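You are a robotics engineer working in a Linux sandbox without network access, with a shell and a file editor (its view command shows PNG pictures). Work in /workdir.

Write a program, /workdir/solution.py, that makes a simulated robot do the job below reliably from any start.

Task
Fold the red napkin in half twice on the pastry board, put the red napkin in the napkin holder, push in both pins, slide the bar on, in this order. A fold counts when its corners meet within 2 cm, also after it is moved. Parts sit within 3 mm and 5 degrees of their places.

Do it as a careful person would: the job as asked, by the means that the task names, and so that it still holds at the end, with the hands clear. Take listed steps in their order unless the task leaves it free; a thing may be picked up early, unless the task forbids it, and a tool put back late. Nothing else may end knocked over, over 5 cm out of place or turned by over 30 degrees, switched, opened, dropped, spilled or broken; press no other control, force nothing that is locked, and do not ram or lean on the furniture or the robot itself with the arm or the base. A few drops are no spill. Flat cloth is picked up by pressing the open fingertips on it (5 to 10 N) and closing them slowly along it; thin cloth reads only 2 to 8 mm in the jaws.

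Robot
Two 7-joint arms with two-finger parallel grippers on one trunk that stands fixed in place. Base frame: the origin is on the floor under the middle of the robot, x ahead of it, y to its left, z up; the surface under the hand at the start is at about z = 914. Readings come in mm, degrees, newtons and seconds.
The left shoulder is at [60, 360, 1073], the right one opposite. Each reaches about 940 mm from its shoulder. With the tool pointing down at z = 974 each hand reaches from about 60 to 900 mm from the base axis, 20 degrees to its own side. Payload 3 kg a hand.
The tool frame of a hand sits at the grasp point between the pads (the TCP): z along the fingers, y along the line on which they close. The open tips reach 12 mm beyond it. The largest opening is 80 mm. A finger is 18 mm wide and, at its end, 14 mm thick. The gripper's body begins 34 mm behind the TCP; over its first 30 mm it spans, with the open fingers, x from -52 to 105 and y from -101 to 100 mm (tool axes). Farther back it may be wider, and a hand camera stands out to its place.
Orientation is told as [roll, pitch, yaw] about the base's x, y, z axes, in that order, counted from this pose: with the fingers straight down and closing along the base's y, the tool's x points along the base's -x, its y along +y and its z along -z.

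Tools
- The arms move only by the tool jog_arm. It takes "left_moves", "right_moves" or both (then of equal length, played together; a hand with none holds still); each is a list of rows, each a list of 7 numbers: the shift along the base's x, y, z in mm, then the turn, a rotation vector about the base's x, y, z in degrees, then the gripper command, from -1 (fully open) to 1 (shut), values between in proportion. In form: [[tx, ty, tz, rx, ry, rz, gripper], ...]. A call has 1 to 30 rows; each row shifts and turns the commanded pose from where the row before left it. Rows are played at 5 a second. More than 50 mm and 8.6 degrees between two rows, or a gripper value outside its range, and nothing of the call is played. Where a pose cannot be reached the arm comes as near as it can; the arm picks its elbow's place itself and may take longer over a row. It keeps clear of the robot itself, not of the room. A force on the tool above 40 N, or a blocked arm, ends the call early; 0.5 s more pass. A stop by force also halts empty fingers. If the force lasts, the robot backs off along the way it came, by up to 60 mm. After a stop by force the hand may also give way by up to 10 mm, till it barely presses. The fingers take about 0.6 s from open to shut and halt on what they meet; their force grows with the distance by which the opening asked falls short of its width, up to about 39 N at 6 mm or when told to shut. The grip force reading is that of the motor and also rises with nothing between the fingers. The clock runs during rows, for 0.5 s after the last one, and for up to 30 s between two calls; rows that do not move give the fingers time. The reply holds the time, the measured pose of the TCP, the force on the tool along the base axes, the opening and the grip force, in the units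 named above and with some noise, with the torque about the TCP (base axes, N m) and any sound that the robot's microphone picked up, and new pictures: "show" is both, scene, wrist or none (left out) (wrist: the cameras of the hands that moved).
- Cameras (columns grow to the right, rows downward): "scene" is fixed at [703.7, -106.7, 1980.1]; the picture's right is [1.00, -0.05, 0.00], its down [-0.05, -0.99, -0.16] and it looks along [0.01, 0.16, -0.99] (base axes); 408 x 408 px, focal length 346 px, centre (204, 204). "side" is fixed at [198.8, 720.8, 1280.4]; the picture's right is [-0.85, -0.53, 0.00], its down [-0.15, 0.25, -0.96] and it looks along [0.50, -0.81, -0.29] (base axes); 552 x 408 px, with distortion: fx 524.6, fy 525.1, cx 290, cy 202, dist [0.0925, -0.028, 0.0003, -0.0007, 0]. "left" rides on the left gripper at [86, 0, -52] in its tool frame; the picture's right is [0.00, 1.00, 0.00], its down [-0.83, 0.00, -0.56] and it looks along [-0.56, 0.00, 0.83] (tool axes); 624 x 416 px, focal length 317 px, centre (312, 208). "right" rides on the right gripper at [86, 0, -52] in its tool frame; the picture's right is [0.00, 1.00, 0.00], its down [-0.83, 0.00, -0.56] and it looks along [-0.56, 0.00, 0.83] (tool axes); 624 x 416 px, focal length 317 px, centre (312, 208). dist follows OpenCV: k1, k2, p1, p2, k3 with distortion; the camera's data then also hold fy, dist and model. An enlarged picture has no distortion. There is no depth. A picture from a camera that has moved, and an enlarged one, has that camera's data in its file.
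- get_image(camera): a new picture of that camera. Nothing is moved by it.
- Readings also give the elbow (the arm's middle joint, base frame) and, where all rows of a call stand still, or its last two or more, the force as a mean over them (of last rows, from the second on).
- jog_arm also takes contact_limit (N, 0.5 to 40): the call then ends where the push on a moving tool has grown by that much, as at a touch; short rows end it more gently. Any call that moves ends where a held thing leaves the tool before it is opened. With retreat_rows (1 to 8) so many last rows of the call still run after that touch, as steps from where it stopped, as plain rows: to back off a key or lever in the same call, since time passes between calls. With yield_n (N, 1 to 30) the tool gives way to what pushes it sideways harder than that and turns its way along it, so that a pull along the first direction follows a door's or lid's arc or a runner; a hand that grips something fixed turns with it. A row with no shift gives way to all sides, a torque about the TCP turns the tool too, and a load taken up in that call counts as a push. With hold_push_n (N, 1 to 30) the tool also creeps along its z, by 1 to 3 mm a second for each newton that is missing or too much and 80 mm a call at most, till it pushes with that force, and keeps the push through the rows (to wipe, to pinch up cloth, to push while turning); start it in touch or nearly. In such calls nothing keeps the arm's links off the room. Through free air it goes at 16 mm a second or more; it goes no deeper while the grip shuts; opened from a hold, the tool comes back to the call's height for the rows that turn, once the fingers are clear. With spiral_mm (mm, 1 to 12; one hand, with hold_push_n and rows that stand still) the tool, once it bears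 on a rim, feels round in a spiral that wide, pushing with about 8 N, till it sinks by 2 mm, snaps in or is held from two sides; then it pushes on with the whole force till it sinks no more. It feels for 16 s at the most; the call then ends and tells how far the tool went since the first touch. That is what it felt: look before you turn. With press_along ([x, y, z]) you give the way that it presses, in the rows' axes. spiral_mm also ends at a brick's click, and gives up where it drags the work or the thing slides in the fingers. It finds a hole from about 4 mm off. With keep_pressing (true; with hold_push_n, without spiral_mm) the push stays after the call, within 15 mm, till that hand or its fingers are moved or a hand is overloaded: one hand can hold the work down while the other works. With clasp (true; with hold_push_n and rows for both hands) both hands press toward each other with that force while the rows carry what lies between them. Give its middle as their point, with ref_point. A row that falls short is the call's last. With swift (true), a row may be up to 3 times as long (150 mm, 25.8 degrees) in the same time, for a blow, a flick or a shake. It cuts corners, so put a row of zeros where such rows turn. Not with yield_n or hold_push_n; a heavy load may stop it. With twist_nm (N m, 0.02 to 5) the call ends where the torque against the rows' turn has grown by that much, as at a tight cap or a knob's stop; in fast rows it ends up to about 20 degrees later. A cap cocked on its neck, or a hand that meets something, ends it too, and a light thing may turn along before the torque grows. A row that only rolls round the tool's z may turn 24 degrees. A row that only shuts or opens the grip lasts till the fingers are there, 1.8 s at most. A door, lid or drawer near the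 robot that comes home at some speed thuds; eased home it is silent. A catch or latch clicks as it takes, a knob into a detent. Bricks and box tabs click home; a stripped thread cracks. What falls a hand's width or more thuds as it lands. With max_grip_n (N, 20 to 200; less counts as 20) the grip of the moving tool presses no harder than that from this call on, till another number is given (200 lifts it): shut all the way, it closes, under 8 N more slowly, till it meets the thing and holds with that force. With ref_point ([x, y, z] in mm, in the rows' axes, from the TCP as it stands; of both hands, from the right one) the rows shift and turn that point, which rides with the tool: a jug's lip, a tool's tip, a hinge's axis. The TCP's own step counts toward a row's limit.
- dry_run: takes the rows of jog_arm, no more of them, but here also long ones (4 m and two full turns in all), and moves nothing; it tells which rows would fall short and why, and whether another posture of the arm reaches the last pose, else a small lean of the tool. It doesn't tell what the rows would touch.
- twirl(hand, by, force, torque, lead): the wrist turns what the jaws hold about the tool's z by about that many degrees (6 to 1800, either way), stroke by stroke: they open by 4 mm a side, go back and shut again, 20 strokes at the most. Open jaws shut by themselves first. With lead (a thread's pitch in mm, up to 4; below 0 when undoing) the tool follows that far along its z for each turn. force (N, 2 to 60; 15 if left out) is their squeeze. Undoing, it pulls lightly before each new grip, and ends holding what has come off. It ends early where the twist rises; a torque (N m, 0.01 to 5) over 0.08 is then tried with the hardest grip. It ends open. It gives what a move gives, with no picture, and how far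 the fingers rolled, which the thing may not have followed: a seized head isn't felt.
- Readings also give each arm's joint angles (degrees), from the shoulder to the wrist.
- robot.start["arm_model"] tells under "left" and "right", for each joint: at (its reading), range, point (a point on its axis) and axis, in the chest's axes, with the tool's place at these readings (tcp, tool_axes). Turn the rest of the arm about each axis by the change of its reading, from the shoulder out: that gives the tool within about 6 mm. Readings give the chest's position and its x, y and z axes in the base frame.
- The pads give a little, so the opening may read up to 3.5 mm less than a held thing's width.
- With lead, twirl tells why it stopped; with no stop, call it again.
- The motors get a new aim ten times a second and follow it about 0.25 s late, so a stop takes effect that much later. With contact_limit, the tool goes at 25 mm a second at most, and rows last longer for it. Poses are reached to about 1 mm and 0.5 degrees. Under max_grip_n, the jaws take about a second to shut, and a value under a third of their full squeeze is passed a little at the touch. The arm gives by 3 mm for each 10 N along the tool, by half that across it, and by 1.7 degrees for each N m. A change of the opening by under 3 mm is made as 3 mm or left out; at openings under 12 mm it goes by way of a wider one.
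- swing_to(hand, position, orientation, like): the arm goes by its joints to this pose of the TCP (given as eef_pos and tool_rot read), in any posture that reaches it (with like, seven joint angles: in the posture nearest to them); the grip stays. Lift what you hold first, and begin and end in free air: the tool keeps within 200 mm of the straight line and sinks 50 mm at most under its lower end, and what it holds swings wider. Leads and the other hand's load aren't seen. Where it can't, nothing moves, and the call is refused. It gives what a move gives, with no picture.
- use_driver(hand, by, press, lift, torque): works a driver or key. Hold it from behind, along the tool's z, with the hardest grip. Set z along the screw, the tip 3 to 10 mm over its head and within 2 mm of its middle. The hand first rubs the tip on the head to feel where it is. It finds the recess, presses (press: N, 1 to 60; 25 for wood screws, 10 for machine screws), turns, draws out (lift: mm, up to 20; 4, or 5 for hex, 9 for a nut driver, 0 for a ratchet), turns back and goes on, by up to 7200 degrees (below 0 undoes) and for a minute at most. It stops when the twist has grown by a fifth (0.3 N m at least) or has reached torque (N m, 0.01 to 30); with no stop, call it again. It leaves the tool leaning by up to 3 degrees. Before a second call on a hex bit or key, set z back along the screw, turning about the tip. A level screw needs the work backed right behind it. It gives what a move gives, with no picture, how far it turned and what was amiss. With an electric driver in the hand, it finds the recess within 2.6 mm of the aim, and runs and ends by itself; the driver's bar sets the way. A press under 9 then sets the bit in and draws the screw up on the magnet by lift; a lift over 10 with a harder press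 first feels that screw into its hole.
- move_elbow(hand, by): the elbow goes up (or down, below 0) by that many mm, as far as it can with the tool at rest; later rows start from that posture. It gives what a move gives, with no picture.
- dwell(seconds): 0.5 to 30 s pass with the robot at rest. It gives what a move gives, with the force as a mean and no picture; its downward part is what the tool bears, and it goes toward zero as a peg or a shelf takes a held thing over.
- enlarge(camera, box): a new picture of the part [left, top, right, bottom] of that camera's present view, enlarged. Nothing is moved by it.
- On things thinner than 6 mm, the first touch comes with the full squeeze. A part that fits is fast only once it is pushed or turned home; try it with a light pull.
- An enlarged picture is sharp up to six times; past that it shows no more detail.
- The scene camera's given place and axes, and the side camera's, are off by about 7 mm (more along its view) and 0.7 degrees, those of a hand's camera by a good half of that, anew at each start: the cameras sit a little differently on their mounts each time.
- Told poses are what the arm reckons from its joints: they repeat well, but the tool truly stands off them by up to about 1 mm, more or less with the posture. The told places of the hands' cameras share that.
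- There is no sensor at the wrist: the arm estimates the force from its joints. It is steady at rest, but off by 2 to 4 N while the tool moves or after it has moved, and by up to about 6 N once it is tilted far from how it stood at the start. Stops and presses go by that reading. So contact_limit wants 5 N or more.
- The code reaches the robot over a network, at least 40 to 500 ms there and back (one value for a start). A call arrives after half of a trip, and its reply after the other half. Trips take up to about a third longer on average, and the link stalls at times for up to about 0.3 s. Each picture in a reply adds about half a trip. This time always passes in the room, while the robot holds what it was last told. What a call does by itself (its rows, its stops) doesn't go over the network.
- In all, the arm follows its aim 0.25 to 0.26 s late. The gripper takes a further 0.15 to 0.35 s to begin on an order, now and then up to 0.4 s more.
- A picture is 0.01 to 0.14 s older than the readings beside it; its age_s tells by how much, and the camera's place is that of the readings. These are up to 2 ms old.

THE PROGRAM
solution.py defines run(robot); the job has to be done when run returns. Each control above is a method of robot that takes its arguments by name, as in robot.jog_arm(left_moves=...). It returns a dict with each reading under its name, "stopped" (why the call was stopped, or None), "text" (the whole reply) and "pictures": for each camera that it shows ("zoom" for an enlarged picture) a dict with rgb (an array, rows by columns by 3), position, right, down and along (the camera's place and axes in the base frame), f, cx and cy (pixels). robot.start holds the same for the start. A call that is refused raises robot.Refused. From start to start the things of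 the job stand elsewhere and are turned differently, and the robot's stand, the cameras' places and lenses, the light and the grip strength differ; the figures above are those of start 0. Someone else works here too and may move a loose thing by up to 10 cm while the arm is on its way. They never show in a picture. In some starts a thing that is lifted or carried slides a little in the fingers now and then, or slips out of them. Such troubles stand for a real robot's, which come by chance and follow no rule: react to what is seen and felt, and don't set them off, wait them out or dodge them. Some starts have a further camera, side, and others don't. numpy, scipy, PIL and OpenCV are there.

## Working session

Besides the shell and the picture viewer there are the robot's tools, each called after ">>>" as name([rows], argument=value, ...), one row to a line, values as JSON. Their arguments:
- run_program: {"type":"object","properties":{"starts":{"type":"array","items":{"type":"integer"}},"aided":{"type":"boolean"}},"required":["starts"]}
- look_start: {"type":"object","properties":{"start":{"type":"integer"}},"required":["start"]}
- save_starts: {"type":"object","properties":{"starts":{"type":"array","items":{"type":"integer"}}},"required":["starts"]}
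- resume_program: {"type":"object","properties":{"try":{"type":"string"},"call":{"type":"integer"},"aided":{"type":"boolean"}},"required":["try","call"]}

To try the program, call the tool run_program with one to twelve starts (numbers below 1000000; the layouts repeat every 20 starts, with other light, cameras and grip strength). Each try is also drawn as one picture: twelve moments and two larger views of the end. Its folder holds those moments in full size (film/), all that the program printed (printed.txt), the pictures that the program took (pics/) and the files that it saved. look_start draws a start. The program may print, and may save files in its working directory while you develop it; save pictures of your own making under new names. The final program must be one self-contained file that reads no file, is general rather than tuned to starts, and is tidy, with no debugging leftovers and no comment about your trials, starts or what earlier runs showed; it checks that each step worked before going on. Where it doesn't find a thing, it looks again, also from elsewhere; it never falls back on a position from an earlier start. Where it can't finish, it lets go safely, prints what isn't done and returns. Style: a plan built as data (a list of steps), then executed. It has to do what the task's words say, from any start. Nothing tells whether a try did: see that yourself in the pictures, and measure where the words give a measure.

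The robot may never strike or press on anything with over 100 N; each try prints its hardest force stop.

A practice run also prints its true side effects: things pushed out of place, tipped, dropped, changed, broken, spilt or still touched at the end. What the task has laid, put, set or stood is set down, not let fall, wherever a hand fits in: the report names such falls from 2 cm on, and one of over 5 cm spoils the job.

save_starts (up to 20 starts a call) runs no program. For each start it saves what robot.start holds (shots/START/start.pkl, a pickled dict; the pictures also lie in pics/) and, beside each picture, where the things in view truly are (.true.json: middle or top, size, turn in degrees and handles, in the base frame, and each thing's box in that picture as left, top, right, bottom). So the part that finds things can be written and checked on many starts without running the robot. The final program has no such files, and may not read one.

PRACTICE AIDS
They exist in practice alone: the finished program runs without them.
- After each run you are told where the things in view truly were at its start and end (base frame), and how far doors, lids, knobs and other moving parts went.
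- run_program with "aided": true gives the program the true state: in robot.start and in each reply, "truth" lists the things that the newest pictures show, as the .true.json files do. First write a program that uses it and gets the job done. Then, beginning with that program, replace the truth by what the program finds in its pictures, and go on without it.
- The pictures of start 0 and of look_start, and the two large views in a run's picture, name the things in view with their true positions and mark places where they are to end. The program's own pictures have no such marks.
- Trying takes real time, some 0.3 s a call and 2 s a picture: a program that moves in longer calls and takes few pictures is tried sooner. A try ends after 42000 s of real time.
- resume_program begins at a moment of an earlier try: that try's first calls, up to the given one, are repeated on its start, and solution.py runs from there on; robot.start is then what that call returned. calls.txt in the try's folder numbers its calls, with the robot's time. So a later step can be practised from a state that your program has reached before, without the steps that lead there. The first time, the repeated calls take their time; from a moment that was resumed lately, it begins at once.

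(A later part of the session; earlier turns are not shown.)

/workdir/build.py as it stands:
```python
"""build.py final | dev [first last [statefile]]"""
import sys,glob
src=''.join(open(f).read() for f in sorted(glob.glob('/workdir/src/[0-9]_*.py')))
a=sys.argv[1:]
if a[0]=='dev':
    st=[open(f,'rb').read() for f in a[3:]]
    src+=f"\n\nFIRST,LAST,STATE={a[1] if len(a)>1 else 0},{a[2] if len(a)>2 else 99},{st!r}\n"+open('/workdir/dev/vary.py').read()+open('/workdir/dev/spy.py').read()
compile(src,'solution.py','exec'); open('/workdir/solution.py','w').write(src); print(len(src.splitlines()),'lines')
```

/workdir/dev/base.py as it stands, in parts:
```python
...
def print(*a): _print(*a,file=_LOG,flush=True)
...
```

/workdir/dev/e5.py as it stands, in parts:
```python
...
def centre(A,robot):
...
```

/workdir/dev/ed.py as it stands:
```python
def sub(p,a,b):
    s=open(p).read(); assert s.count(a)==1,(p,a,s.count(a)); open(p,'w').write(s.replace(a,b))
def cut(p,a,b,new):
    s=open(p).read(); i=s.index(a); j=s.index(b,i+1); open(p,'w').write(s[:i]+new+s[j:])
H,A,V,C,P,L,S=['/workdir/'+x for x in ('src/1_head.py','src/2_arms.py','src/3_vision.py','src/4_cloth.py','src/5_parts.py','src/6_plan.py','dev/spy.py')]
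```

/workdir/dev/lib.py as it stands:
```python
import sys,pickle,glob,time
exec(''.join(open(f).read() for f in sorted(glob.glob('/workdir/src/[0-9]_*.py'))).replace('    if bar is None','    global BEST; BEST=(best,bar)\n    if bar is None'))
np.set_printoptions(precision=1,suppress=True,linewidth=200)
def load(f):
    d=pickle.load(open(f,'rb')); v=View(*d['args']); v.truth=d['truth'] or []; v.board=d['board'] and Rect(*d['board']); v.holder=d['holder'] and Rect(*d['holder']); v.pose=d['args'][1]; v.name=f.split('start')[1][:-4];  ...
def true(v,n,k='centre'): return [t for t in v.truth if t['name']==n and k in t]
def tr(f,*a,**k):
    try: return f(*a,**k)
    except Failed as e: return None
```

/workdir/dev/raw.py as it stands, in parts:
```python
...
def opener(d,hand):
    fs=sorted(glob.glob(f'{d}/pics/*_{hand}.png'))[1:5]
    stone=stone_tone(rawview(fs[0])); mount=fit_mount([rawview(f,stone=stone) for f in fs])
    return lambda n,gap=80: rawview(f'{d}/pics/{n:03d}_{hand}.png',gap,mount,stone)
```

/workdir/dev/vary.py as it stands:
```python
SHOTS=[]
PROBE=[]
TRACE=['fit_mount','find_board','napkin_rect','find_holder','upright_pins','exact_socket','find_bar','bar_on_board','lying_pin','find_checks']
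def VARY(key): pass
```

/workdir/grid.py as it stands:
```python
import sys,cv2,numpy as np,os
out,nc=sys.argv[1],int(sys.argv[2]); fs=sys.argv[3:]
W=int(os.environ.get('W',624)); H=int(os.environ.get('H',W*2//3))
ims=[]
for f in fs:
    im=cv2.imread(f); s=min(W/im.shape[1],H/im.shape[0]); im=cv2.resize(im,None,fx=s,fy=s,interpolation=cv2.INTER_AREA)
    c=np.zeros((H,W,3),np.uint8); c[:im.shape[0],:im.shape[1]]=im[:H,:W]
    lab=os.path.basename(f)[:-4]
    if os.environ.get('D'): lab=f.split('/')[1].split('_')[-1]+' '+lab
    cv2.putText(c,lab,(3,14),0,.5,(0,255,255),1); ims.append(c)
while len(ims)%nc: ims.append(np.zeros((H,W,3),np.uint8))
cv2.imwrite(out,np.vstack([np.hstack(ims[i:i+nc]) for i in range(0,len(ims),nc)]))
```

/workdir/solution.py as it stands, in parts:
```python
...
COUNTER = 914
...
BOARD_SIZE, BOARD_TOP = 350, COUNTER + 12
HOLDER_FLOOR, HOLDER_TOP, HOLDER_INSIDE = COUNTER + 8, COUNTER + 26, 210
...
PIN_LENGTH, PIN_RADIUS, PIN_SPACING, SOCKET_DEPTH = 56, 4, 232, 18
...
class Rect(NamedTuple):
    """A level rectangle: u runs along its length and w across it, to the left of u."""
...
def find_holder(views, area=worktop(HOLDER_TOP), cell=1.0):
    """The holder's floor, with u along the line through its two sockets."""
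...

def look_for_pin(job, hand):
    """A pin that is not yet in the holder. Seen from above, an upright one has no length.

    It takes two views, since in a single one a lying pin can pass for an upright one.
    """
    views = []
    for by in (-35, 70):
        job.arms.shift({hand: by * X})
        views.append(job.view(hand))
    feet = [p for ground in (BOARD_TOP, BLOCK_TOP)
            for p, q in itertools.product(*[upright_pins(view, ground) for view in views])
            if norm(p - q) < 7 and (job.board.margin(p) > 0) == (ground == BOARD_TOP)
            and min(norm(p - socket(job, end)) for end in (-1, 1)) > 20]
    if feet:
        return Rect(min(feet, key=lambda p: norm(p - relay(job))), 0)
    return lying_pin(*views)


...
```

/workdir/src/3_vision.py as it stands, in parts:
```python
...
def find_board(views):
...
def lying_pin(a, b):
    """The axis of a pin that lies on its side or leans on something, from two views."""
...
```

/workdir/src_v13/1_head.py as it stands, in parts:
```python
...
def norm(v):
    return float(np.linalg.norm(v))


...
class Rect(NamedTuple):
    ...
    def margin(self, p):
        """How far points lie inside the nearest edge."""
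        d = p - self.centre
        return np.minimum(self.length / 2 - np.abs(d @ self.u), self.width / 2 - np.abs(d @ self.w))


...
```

View /workdir/runs/082_start478/film.png

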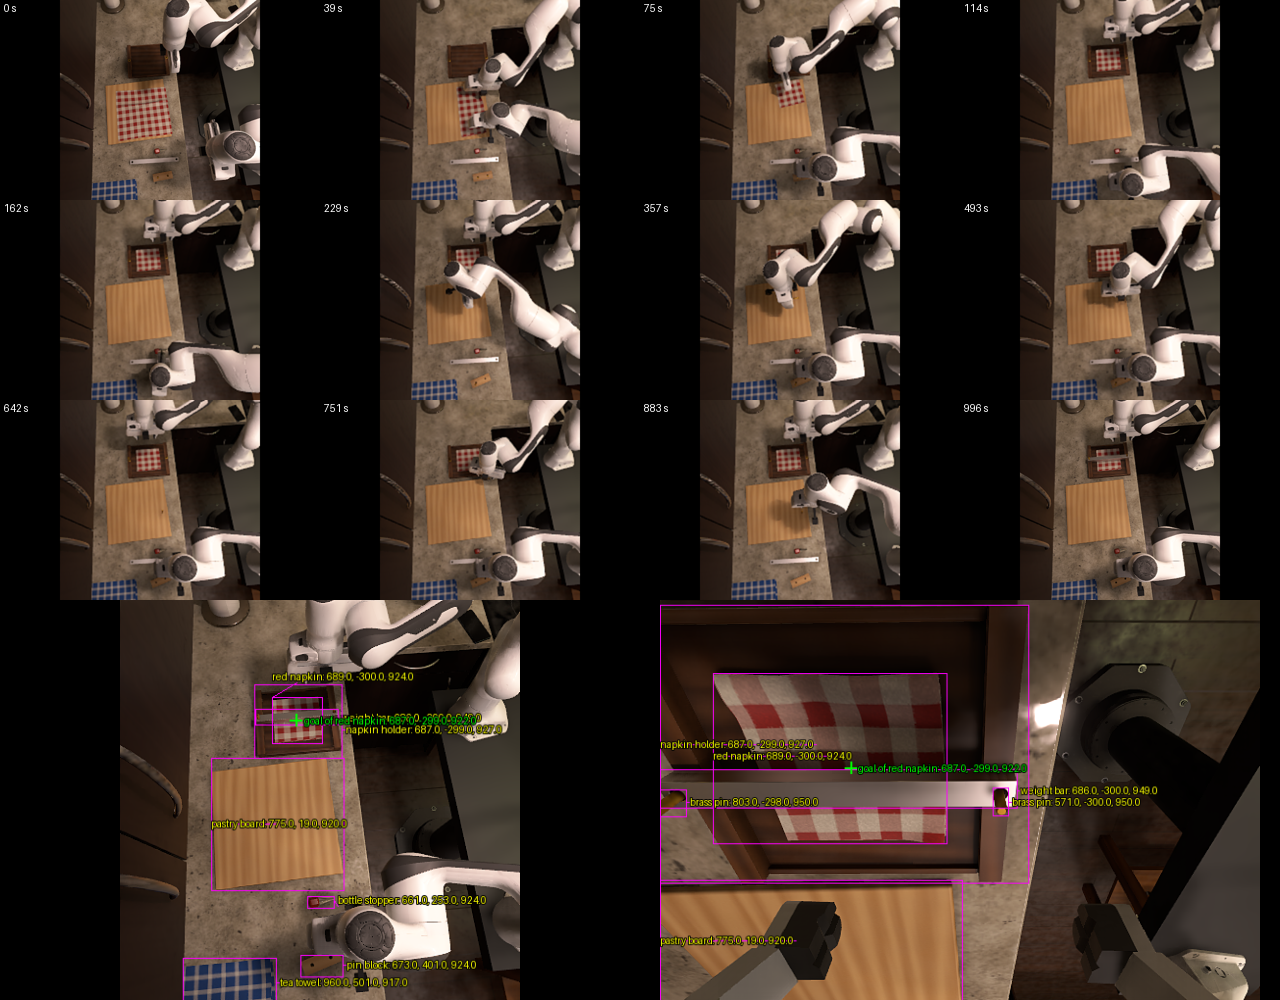

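```bash
cd /workdir && ls runs/082_start478/pics | grep png | wc -l; ls runs/082_start478/pics | grep png | tr '\n' ' ' | cut -c1-2200; echo; sed -n 85,135p runs/082_start478/calls.txt | cut -c1-170; cat dev/raw.py
```

```text
169
000_left.png 000_right.png 000_scene.png 000_side.png 002_left.png 003_right.png 006_left.png 007_right.png 009_left.png 010_right.png 013_left.png 014_right.png 017_left.png 018_right.png 020_left.png 021_right.png 039_left.png 040_right.png 042_right.png 063_left.png 064_right.png 067_right.png 069_right.png 085_right.png 088_right.png 091_left.png 093_left.png 096_left.png 112_right.png 114_left.png 115_right.png 119_left.png 121_left.png 124_left.png 126_left.png 161_left.png 162_right.png 165_left.png 167_left.png 183_right.png 185_left.png 186_right.png 190_left.png 192_left.png 203_right.png 205_left.png 206_right.png 210_right.png 212_right.png 224_right.png 226_left.png 227_right.png 230_right.png 233_right.png 245_right.png 247_left.png 248_right.png 251_right.png 253_right.png 264_right.png 266_left.png 267_right.png 270_right.png 272_right.png 284_right.png 286_left.png 287_right.png 291_right.png 293_right.png 307_right.png 309_left.png 310_right.png 313_right.png 315_right.png 329_right.png 331_left.png 332_right.png 335_right.png 337_right.png 349_right.png 351_left.png 352_right.png 355_right.png 358_right.png 369_right.png 371_left.png 372_right.png 376_right.png 378_right.png 401_left.png 402_right.png 405_right.png 407_right.png 411_right.png 417_right.png 419_left.png 420_right.png 423_right.png 425_right.png 428_right.png 435_right.png 441_right.png 443_right.png 448_right.png 451_left.png 453_left.png 456_left.png 470_right.png 480_right.png 482_left.png 483_right.png 486_left.png 488_left.png 507_left.png 508_right.png 511_left.png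 513_left.png 516_right.png 523_right.png 525_left.png 526_right.png 529_left.png 531_left.png 534_right.png 548_right.png 550_left.png 551_right.png 555_right.png 557_right.png 595_right.png 597_left.png 598_right.png 601_right.png 603_right.png 638_left.png 639_right.png 642_left.png 644_left.png 661_right.png 663_left.png 664_right.png 667_left.png 669_left.png 682_left.png 683_right.png 686_left.png 688_left.png 710_left.png 711_right.png 715_left.png 717_left.png 720_right.png 726_right.png 728_left.png 729_right.png 732_left.png 734_left.png 737_right.png 744_right.png 750_right.png 752_right.png 758_right.

85 123.3 s jog_arm
86 124.6 s jog_arm
87 125.8 s jog_arm
88 126.6 s jog_arm
89 127.3 s jog_arm
90 128.9 s jog_arm
91 130.2 s jog_arm
92 130.3 s get_image
93 132.2 s jog_arm
94 132.3 s get_image
95 132.4 s get_image
96 135.2 s jog_arm
97 136.0 s jog_arm
98 136.1 s get_image
99 137.1 s jog_arm
100 137.2 s get_image
101 139.2 s jog_arm
102 140.7 s jog_arm
103 140.8 s get_image
104 141.8 s jog_arm
105 141.9 s get_image
106 144.6 s jog_arm
107 146.3 s jog_arm
108 147.1 s jog_arm
109 147.9 s jog_arm
110 149.7 s jog_arm
111 150.5 s jog_arm
112 151.5 s jog_arm
113 152.5 s jog_arm
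114 153.3 s jog_arm
115 154.1 s jog_arm
116 154.9 s jog_arm
117 156.9 s jog_arm
118 157.7 s jog_arm
119 158.7 s jog_arm
120 159.7 s jog_arm
121 161.7 s jog_arm
122 162.5 s jog_arm
123 165.2 s jog_arm
124 166.2 s jog_arm
125 167.0 s jog_arm
126 171.3 s jog_arm
127 172.1 s jog_arm
128 173.8 s jog_arm
129 175.2 s jog_arm
130 178.2 s jog_arm
131 182.9 s jog_arm
132 184.1 s jog_arm
133 185.2 s jog_arm
134 187.0 s jog_arm
135 187.1 s get_image
exec(open('/workdir/dev/lib.py').read())
import json,os
CAM=np.array([[0,1,0],[-0.8277,0,-0.5613],[-0.5613,0,0.8277]]).T
def rawview(f,gap=80,mount=np.zeros(6),stone=np.zeros(3)):
    p=json.load(open(f[:-4]+'.json')); p['rgb']=cv2.imread(f)[:,:,::-1]
    A=np.array([p[k] for k in ('right','down','along')]).T; R=A@CAM.T
    pose=(np.array(p['position'])-R@vec(86,0,-52),R)
    v=View(p,pose,gap,mount,stone); v.pose=pose; return v
def opener(d,hand):
    fs=sorted(glob.glob(f'{d}/pics/*_{hand}.png'))[1:5]
    stone=stone_tone(rawview(fs[0])); mount=fit_mount([rawview(f,stone=stone) for f in fs])
    return lambda n,gap=80: rawview(f'{d}/pics/{n:03d}_{hand}.png',gap,mount,stone)
```

```bash
cd /workdir && P=runs/082_start478/pics; W=440 python3 grid.py v/g.png 4 $P/124_left.png $P/126_left.png $P/165_left.png $P/167_left.png $P/190_left.png $P/192_left.png $P/210_right.png $P/212_right.png $P/251_right.png $P/253_right.png $P/376_right.png $P/378_right.png; python3 - <<'E'
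exec(open('/workdir/dev/raw.py').read())
d='runs/082_start478'
o={h:opener(d,h) for h in HANDS}
np.set_printoptions(precision=1,suppress=True)
for h,a,b in [('left',124,126),('left',165,167),('left',190,192),('right',210,212),('right',230,233),('right',251,253),('right',270,272),('right',291,293),('right',313,315),('right',335,337),('right',355,358),('right',376,378),('right',405,407)]:
    A,B=o[h](a),o[h](b)
    try: r=lying_pin(A,B); print(h,a,r.centre,round(r.yaw),round(r.length))
    except Exception as e: print(h,a,e)
for a,b in [(114,115),(161,162),(205,206),(371,372),(401,402)]:
    print(a,find_board([o['left'](a),o['right'](b)]))
E
sed -n 336,352p src/3_vision.py
```

```text
left 124 [688.8 356.1 915.5] -9 56
left 165 [668.9  11.  928.1] 2 56
left 190 [670.2 -44.9 923.1] 2 56
right 210 [671.7 -39.7 922. ] 5 56
right 230 [670.1 -40.5 923.5] 3 56
right 251 [671.6 -38.4 915.3] 8 56
right 270 [670.6 -39.8 921.7] 5 56
right 291 [669.4 -40.5 923.2] 3 56
right 313 [669.7 -40.7 922.4] 7 56
right 335 [669.1 -40.  922.9] 2 56
right 355 [669.4 -40.2 923.3] 3 56
right 376 [669.7 -41.2 926.4] 3 56
right 405 no pin lies in view
114 Rect(centre=array([775.1,  17. , 926. ]), yaw=np.float64(2.700000000000678), length=350, width=350)
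161 Rect(centre=array([775.1,  17.3, 926. ]), yaw=np.float64(2.700000000000678), length=350, width=350)
205 Rect(centre=array([774.8,  16.8, 926. ]), yaw=np.float64(2.8000000000006793), length=350, width=350)
371 Rect(centre=array([774.7,  16.9, 926. ]), yaw=np.float64(2.700000000000678), length=350, width=350)
401 Rect(centre=array([774.8,  16.9, 926. ]), yaw=np.float64(2.700000000000678), length=350, width=350)
    return middle + np.outer([-1, 1], axes[:, 1] * math.sqrt(3 * spread[1]))


def lying_pin(a, b):
    """The axis of a pin that lies on its side or leans on something, from two views."""
    for in_a, in_b in itertools.product(*[map(streak_ends, brass_streaks(v)) for v in (a, b)]):
        for order in (1, -1):
            (p, q), miss = triangulate(a, in_a, b, in_b[::order])
            if (np.abs(miss).max() < 6 and abs(norm(q - p) - PIN_LENGTH) < 11
                    and norm((q - p)[:2]) > 18 and COUNTER - 6 < min(p[2], q[2]) < HOLDER_TOP + 10):
                return Rect((p + q) / 2, wrap(heading(q - p), 180), PIN_LENGTH, 2 * PIN_RADIUS)
    raise Failed("no pin lies in view")


def bar_likeness(view, face):
    """How well a level rectangle passes for the bar's top: grey, smooth and sharply edged."""
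    top = Map([view], face._replace(length=face.length + 15, width=face.width + 13))
```

View /workdir/v/g.png

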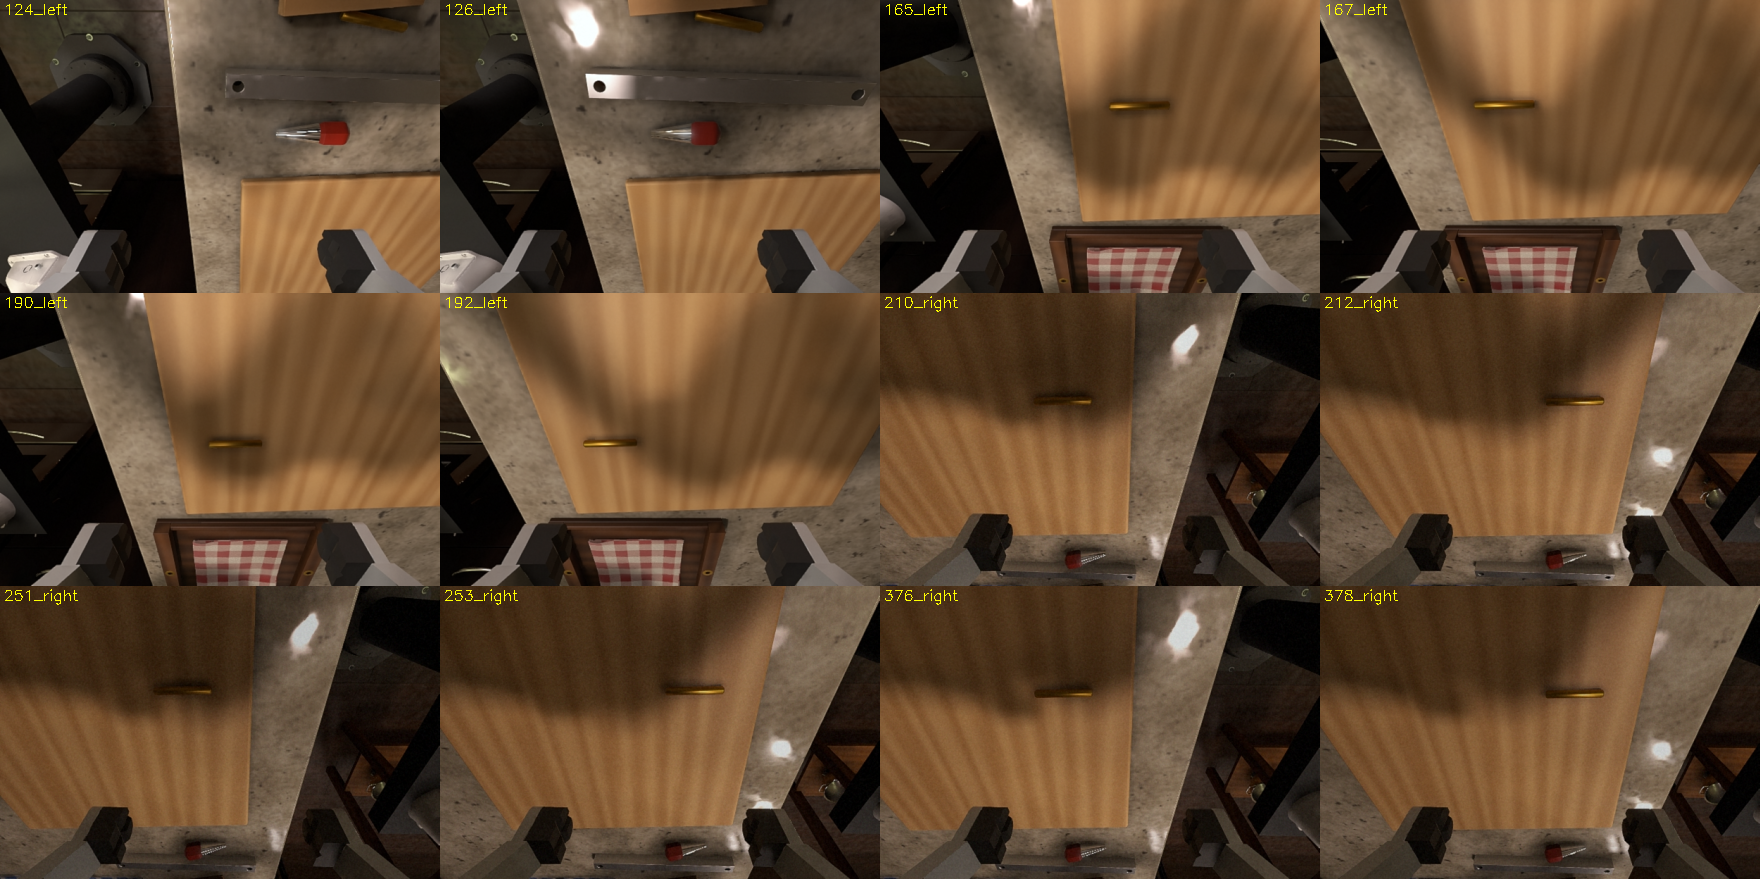

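```bash
cd /workdir && for v in 10 11; do grep -n -A22 "^def lying_pin" src_v$v/3_vision.py | head -24; done | head -50; grep -n -A12 "^def triangulate" src/3_vision.py; grep -n -A8 "def point\|def ray" src/3_vision.py | head -40; ls runs/0[6-8]*/ | grep -c look_for_pin; cat dev/lib.py
```

```text
331:def lying_pin(a, b):
332-    """The axis of a pin that lies on its side, from two views."""
333-    for in_a, in_b in itertools.product(*[map(streak_ends, brass_streaks(v)) for v in (a, b)]):
334-        for order in (1, -1):
335-            (p, q), miss = triangulate(a, in_a, b, in_b[::order])
336-            pin = Rect((p + q) / 2, wrap(heading(q - p), 180), PIN_LENGTH, 2 * PIN_RADIUS)
337-            if (np.abs(miss).max() < 4 and abs(norm((q - p)[:2]) - PIN_LENGTH) < 8
338-                    and abs(q[2] - p[2]) < 28 and COUNTER - 5 < pin.centre[2] < HOLDER_TOP + 10):
339-                return pin
340-    raise Failed("no pin lies in view")
341-
342-
343-def bar_likeness(view, face):
344-    """How well a level rectangle passes for the bar's top: grey, smooth and sharply edged."""
345-    top = Map([view], face._replace(length=face.length + 15, width=face.width + 13))
346-    red, yellow, _ = np.median(top.tones[11:-10, 30:-30], (0, 1))
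347-    if top.seen.mean() < 0.85 or red > 0.12 or yellow > 0.2:
348-        return 0.0
349-    across = np.linalg.norm(cv2.blur(top.tones[2:] - top.tones[:-2], (21, 1)), axis=2)[:, 15:-15]
350-    sides = np.percentile(across, 20, axis=1)
351-    ends = steps_along(top.tones[9:-8])
352-    edges = [sides[2:10].max(), sides[-10:-2].max(), ends[2:11].max(), ends[-11:-2].max()]
353-    marks = ends[30:-30].max() / 3 + np.median(across[12:-12], 1).max()
337:def lying_pin(a, b):
338-    """The axis of a pin that lies on its side, from two views."""
339-    for in_a, in_b in itertools.product(*[map(streak_ends, brass_streaks(v)) for v in (a, b)]):
340-        for order in (1, -1):
341-            (p, q), miss = triangulate(a, in_a, b, in_b[::order])
342-            pin = Rect((p + q) / 2, wrap(heading(q - p), 180), PIN_LENGTH, 2 * PIN_RADIUS)
343-            if (np.abs(miss).max() < 4 and abs(norm((q - p)[:2]) - PIN_LENGTH) < 8
344-                    and abs(q[2] - p[2]) < 28 and COUNTER - 5 < pin.centre[2] < HOLDER_TOP + 10):
345-                return pin
346-    raise Failed("no pin lies in view")
347-
348-
349-def bar_likeness(view, face):
350-    """How well a level rectangle passes for the bar's top: grey, smooth and sharply edged."""
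351-    top = Map([view], face._replace(length=face.length + 15, width=face.width + 13))
352-    red, yellow, _ = np.median(top.tones[11:-10, 30:-30], (0, 1))
353-    if top.seen.mean() < 0.85 or red > 0.12 or yellow > 0.2:
354-        return 0.0
355-    across = np.linalg.norm(cv2.blur(top.tones[2:] - top.tones[:-2], (21, 1)), axis=2)[:, 15:-15]
356-    sides = np.percentile(across, 20, axis=1)
357-    ends = steps_along(top.tones[9:-8])
358-    edges = [sides[2:10].max(), sides[-10:-2].max(), ends[2:11].max(), ends[-11:-2].max()]
359-    marks = ends[30:-30].max() / 3 + np.median(across[12:-12], 1).max()
127:def triangulate(a, in_a, b, in_b):
128-    """Where two views' rays through pairs of pixels pass closest, and by how much they miss."""
129-    low, high = [(a.point(in_a, z) - b.point(in_b, z))[:, :2] for z in (COUNTER, COUNTER + 1)]
130-    rate = high - low
131-    height = -(low * rate).sum(1, keepdims=True) / ((rate * rate).sum(1, keepdims=True) + 5e-4)
132-    return a.point(in_a, COUNTER + height), low + rate * height
133-
134-
135-def fit_mount(views):
136-    """The shift and turn of a camera on its mount that make its views agree."""
137-    def misfit(mount, pairs):
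138-        for view in views:
139-            view.set_mount(mount)
38:    def point(self, pixels, z):
39-        d = (pixels - self.middle) / self.f @ self.axes[:, :2].T + self.axes[:, 2]
40-        return self.eye + d * (z - self.eye[2]) / d[..., 2:]
41-
42-    def sample(self, points):
43-        """The tones at a grid of points, and which of them the camera sees."""
44-        u, v = self.pixel(points).astype(np.float32).transpose(2, 0, 1)
45-        return (cv2.remap(self.tones, u, v, cv2.INTER_LINEAR, borderMode=cv2.BORDER_REPLICATE),
46-                cv2.remap(self.clear, u, v, cv2.INTER_NEAREST) > 0)
0
import sys,pickle,glob,time
exec(''.join(open(f).read() for f in sorted(glob.glob('/workdir/src/[0-9]_*.py'))).replace('    if bar is None','    global BEST; BEST=(best,bar)\n    if bar is None'))
np.set_printoptions(precision=1,suppress=True,linewidth=200)
def load(f):
    d=pickle.load(open(f,'rb')); v=View(*d['args']); v.truth=d['truth'] or []; v.board=d['board'] and Rect(*d['board']); v.holder=d['holder'] and Rect(*d['holder']); v.pose=d['args'][1]; v.name=f.split('start')[1][:-4]; return v
def true(v,n,k='centre'): return [t for t in v.truth if t['name']==n and k in t]
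def tr(f,*a,**k):
    try: return f(*a,**k)
    except Failed as e: return None
```

```bash
cd /workdir && P=runs/082_start478/pics; W=400 python3 grid.py v/g.png 4 $P/486_left.png $P/511_left.png $P/516_right.png $P/531_left.png $P/555_right.png $P/557_right.png $P/601_right.png $P/603_right.png $P/642_left.png $P/667_left.png $P/686_left.png $P/715_left.png; grep -n -i "force\|stop" runs/082_start478/calls.txt | head
```

```text
(no output)
```

View /workdir/v/g.png

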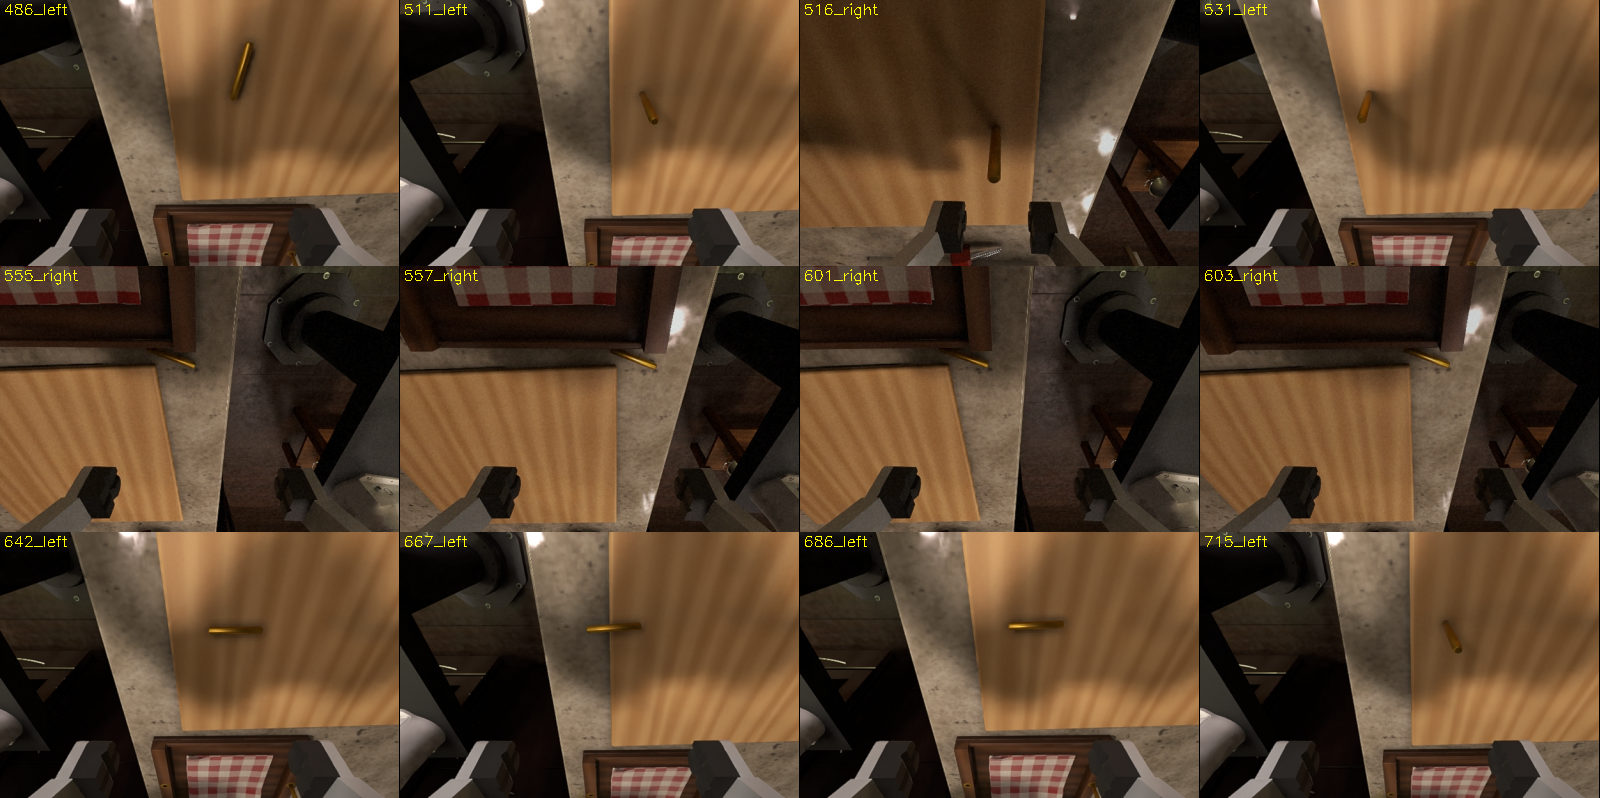

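```bash
cd /workdir && cat > dev/lp3.py <<'E'
exec(open('/workdir/dev/lib.py').read())
import re,os
from multiprocessing import Pool
def one(d):
    fs=sorted(glob.glob(d+'/v*look_for_pin*.pkl')); out=[]
    for fa,fb in zip(fs[::2],fs[1::2]):
        try: a,b=load(fa),load(fb)
        except Exception: continue
        if abs(b.eye[0]-a.eye[0]-70)>5 or a.board is None: continue
        r=tr(lying_pin,a,b)
        if r is None: continue
        T=[np.array(t['centre']) for t in true(b,'brass pin') if norm((np.array(t['centre'])-r.centre)[:2])<25]
        out.append((fa,r.centre,a.board.margin(r.centre),a.holder.margin(r.centre) if a.holder else -999,T[0] if T else None,r.yaw))
    return out
if __name__=='__main__':
    ds=sorted(glob.glob('runs/0[4-8]*'))
    with Pool(8) as Q: R=[x for y in Q.map(one,ds) for x in y]
    pickle.dump(R,open('/tmp/lp3.pkl','wb'))
    for name,f in [('board',lambda r:r[2]>0),('holder',lambda r:r[3]>-20),('counter',lambda r:r[2]<=0 and r[3]<=-20)]:
        z=np.array([r[1][2] for r in R if f(r)]); print(name,len(z),np.percentile(z,[0,2,10,50,90,98,100]) if len(z) else '')
    for r in R:
        if r[3]>-20 or (r[2]<=0 and abs(r[1][2]-918)>4) or (r[2]>0 and abs(r[1][2]-930)>4): print(r[0][5:-19],r[1],round(r[2]),round(r[3]),r[4],round(r[5]))
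E
OMP_NUM_THREADS=1 python3 dev/lp3.py | head -70
```

```text
board 0 
holder 0 
counter 0 
```

```bash
cd /workdir && ls runs/080_start446 | sed 's/^v[0-9]*_//' | sort | uniq -c | sort -rn | head -20
```

```text
     15 fetch_pin_r.png
     15 fetch_pin_r.pkl
     11 fetch_pin_l.png
     11 fetch_pin_l.pkl
      7 pin_stands_r.png
      7 pin_stands_r.pkl
      5 insert_pin_r.png
      5 insert_pin_r.pkl
      4 grip_bar_l.png
      4 grip_bar_l.pkl
      4 calibrate_r.png
      4 calibrate_r.pkl
      4 calibrate_l.png
      4 calibrate_l.pkl
      3 measures_r.png
      3 measures_r.pkl
      3 measures_l.png
      3 measures_l.pkl
      3 look_for_holder_r.png
      3 look_for_holder_r.pkl
```

```bash
cd /workdir && sed -i "s/v\*look_for_pin\*.pkl/v*fetch_pin*.pkl/; s/zip(fs\[::2\],fs\[1::2\])/zip(fs,fs[1:])/; s/if abs(b.eye\[0\]-a.eye\[0\]-70)>5 or/if fa[-5]!=fb[-5] or abs(b.eye[0]-a.eye[0]-70)>5 or/; s/r\[0\]\[5:-19\]/r[0][5:-16]/" dev/lp3.py && OMP_NUM_THREADS=1 python3 dev/lp3.py | head -70
```

```text
board 51 [924.7 925.1 927.1 929.1 931.2 931.9 934.5]
holder 5 [923.9 923.9 924.  924.2 932.9 936.6 937.6]
counter 7 [915.5 915.5 915.9 919.4 930.8 931.1 931.2]
074_start206/v180 [704.7 -40.1 934.5] 73 -205 [703. -37. 930.] -3
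074_start208/v142 [ 783.1 -311.1  924.1] -145 11 [ 784. -311.  926.] 78
074_start208/v186 [ 782.9 -310.5  923.9] -145 11 [ 784. -311.  926.] 77
074_start208/v233 [ 783.3 -310.2  925.8] -144 11 [ 784. -311.  926.] 77
074_start208/v278 [ 783.1 -310.7  924.2] -144 11 [ 784. -311.  926.] 77
074_start208/v381 [677.3 -61.4 924.7] 58 -133 [680. -58. 930.] 3
074_start208/v423 [625.8  37.8 925.1] 14 -233 [626.  39. 930.] 3
074_start217/v240 [ 601.5 -166.5  931.2] -8 -28 [ 602. -169.  932.] 83
074_start217/v258 [ 601.7 -166.5  930.6] -8 -27 [ 602. -169.  932.] 83
078_start417/v105 [ 735.  -186.7  937.6] -24 -8 None 89
079_start433/v178 [584.6 -72.6 928.3] 0 -172 None 6
```

```bash
cd /workdir && python3 - <<'E'
exec(open('dev/ed.py').read())
sub(P,'''def look_for_pin(job, hand):
''','''def surfaced(job, pin, eye):
    """A lying pin that seems sunk into its support, drawn back along the line of sight."""
    supports = [(job.board, BOARD_TOP), (job.holder, HOLDER_FLOOR)]
    under = next((z for area, z in supports if area.margin(pin.centre) > 10), COUNTER)
    share = min(1, (eye[2] - under - PIN_RADIUS) / (eye[2] - pin.centre[2]))
    return pin._replace(centre=eye + (pin.centre - eye) * share)


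def look_for_pin(job, hand):
''')
sub(P,"    return lying_pin(*views)\n","    return surfaced(job, lying_pin(*views), (views[0].eye + views[1].eye) / 2)\n")
E
OMP_NUM_THREADS=1 python3 - <<'E'
exec(open('/workdir/dev/raw.py').read())
from types import SimpleNamespace as NS
d='runs/082_start478'
o={h:opener(d,h) for h in HANDS}
job=NS(board=find_board([o['left'](205),o['right'](206)]),holder=find_holder([o['right'](88)]))
for h,a,b in [('left',124,126),('left',165,167),('left',190,192),('right',210,212),('right',251,253),('right',313,315),('right',376,378),('right',555,557),('right',601,603),('left',642,644),('left',667,669)]:
    A,B=o[h](a),o[h](b); r=tr(lying_pin,A,B)
    print(h,a,r and (r.centre,surfaced(job,r,(A.eye+B.eye)/2).centre))
E0,E1=[],[]
for r in pickle.load(open('/tmp/lp3.pkl','rb')):
    if r[4] is None: continue
    a=load(r[0]); s=surfaced(NS(board=a.board,holder=a.holder),Rect(r[1],0),a.eye+35*X).centre
    E0.append(r[1]-r[4]); E1.append(s-r[4])
for E in (E0,E1):
    E=np.array(E); print(len(E),'rms',np.sqrt((E**2).mean(0)),'max',np.abs(E).max(0))
E
python3 build.py final && awk 'length>100' solution.py | wc -l && cp solution.py solution_083.py
```

```text
left 124 (array([688.8, 356.1, 915.5]), array([687.6, 356.3, 918. ]))
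left 165 (array([668.9,  11. , 928.1]), array([668.8,  11.9, 930. ]))
left 190 (array([670.2, -44.9, 923.1]), array([670.7, -40. , 930. ]))
right 210 (array([671.7, -39.7, 922. ]), array([671.5, -43.2, 930. ]))
right 251 (array([671.6, -38.4, 915.3]), array([671.3, -44.5, 930. ]))
right 313 (array([669.7, -40.7, 922.4]), array([669.5, -43.9, 930. ]))
right 376 (array([669.7, -41.2, 926.4]), array([669.7, -42.7, 930. ]))
right 555 (array([ 587.9, -171.5,  915.7]), array([ 587.9, -172.5,  918. ]))
right 601 (array([ 587.6, -169.8,  914.3]), array([ 587.5, -171.3,  918. ]))
left 642 (array([669.6,   6.9, 928.9]), array([669.5,   7.4, 930. ]))
left 667 (array([602.3,  48.7, 925. ]), array([602.3,  48.7, 925. ]))
44 rms [1.  1.3 2. ] max [2.7 3.4 5.3]
44 rms [1.  1.5 0.9] max [2.9 5.8 4.5]
1389 lines
0
```

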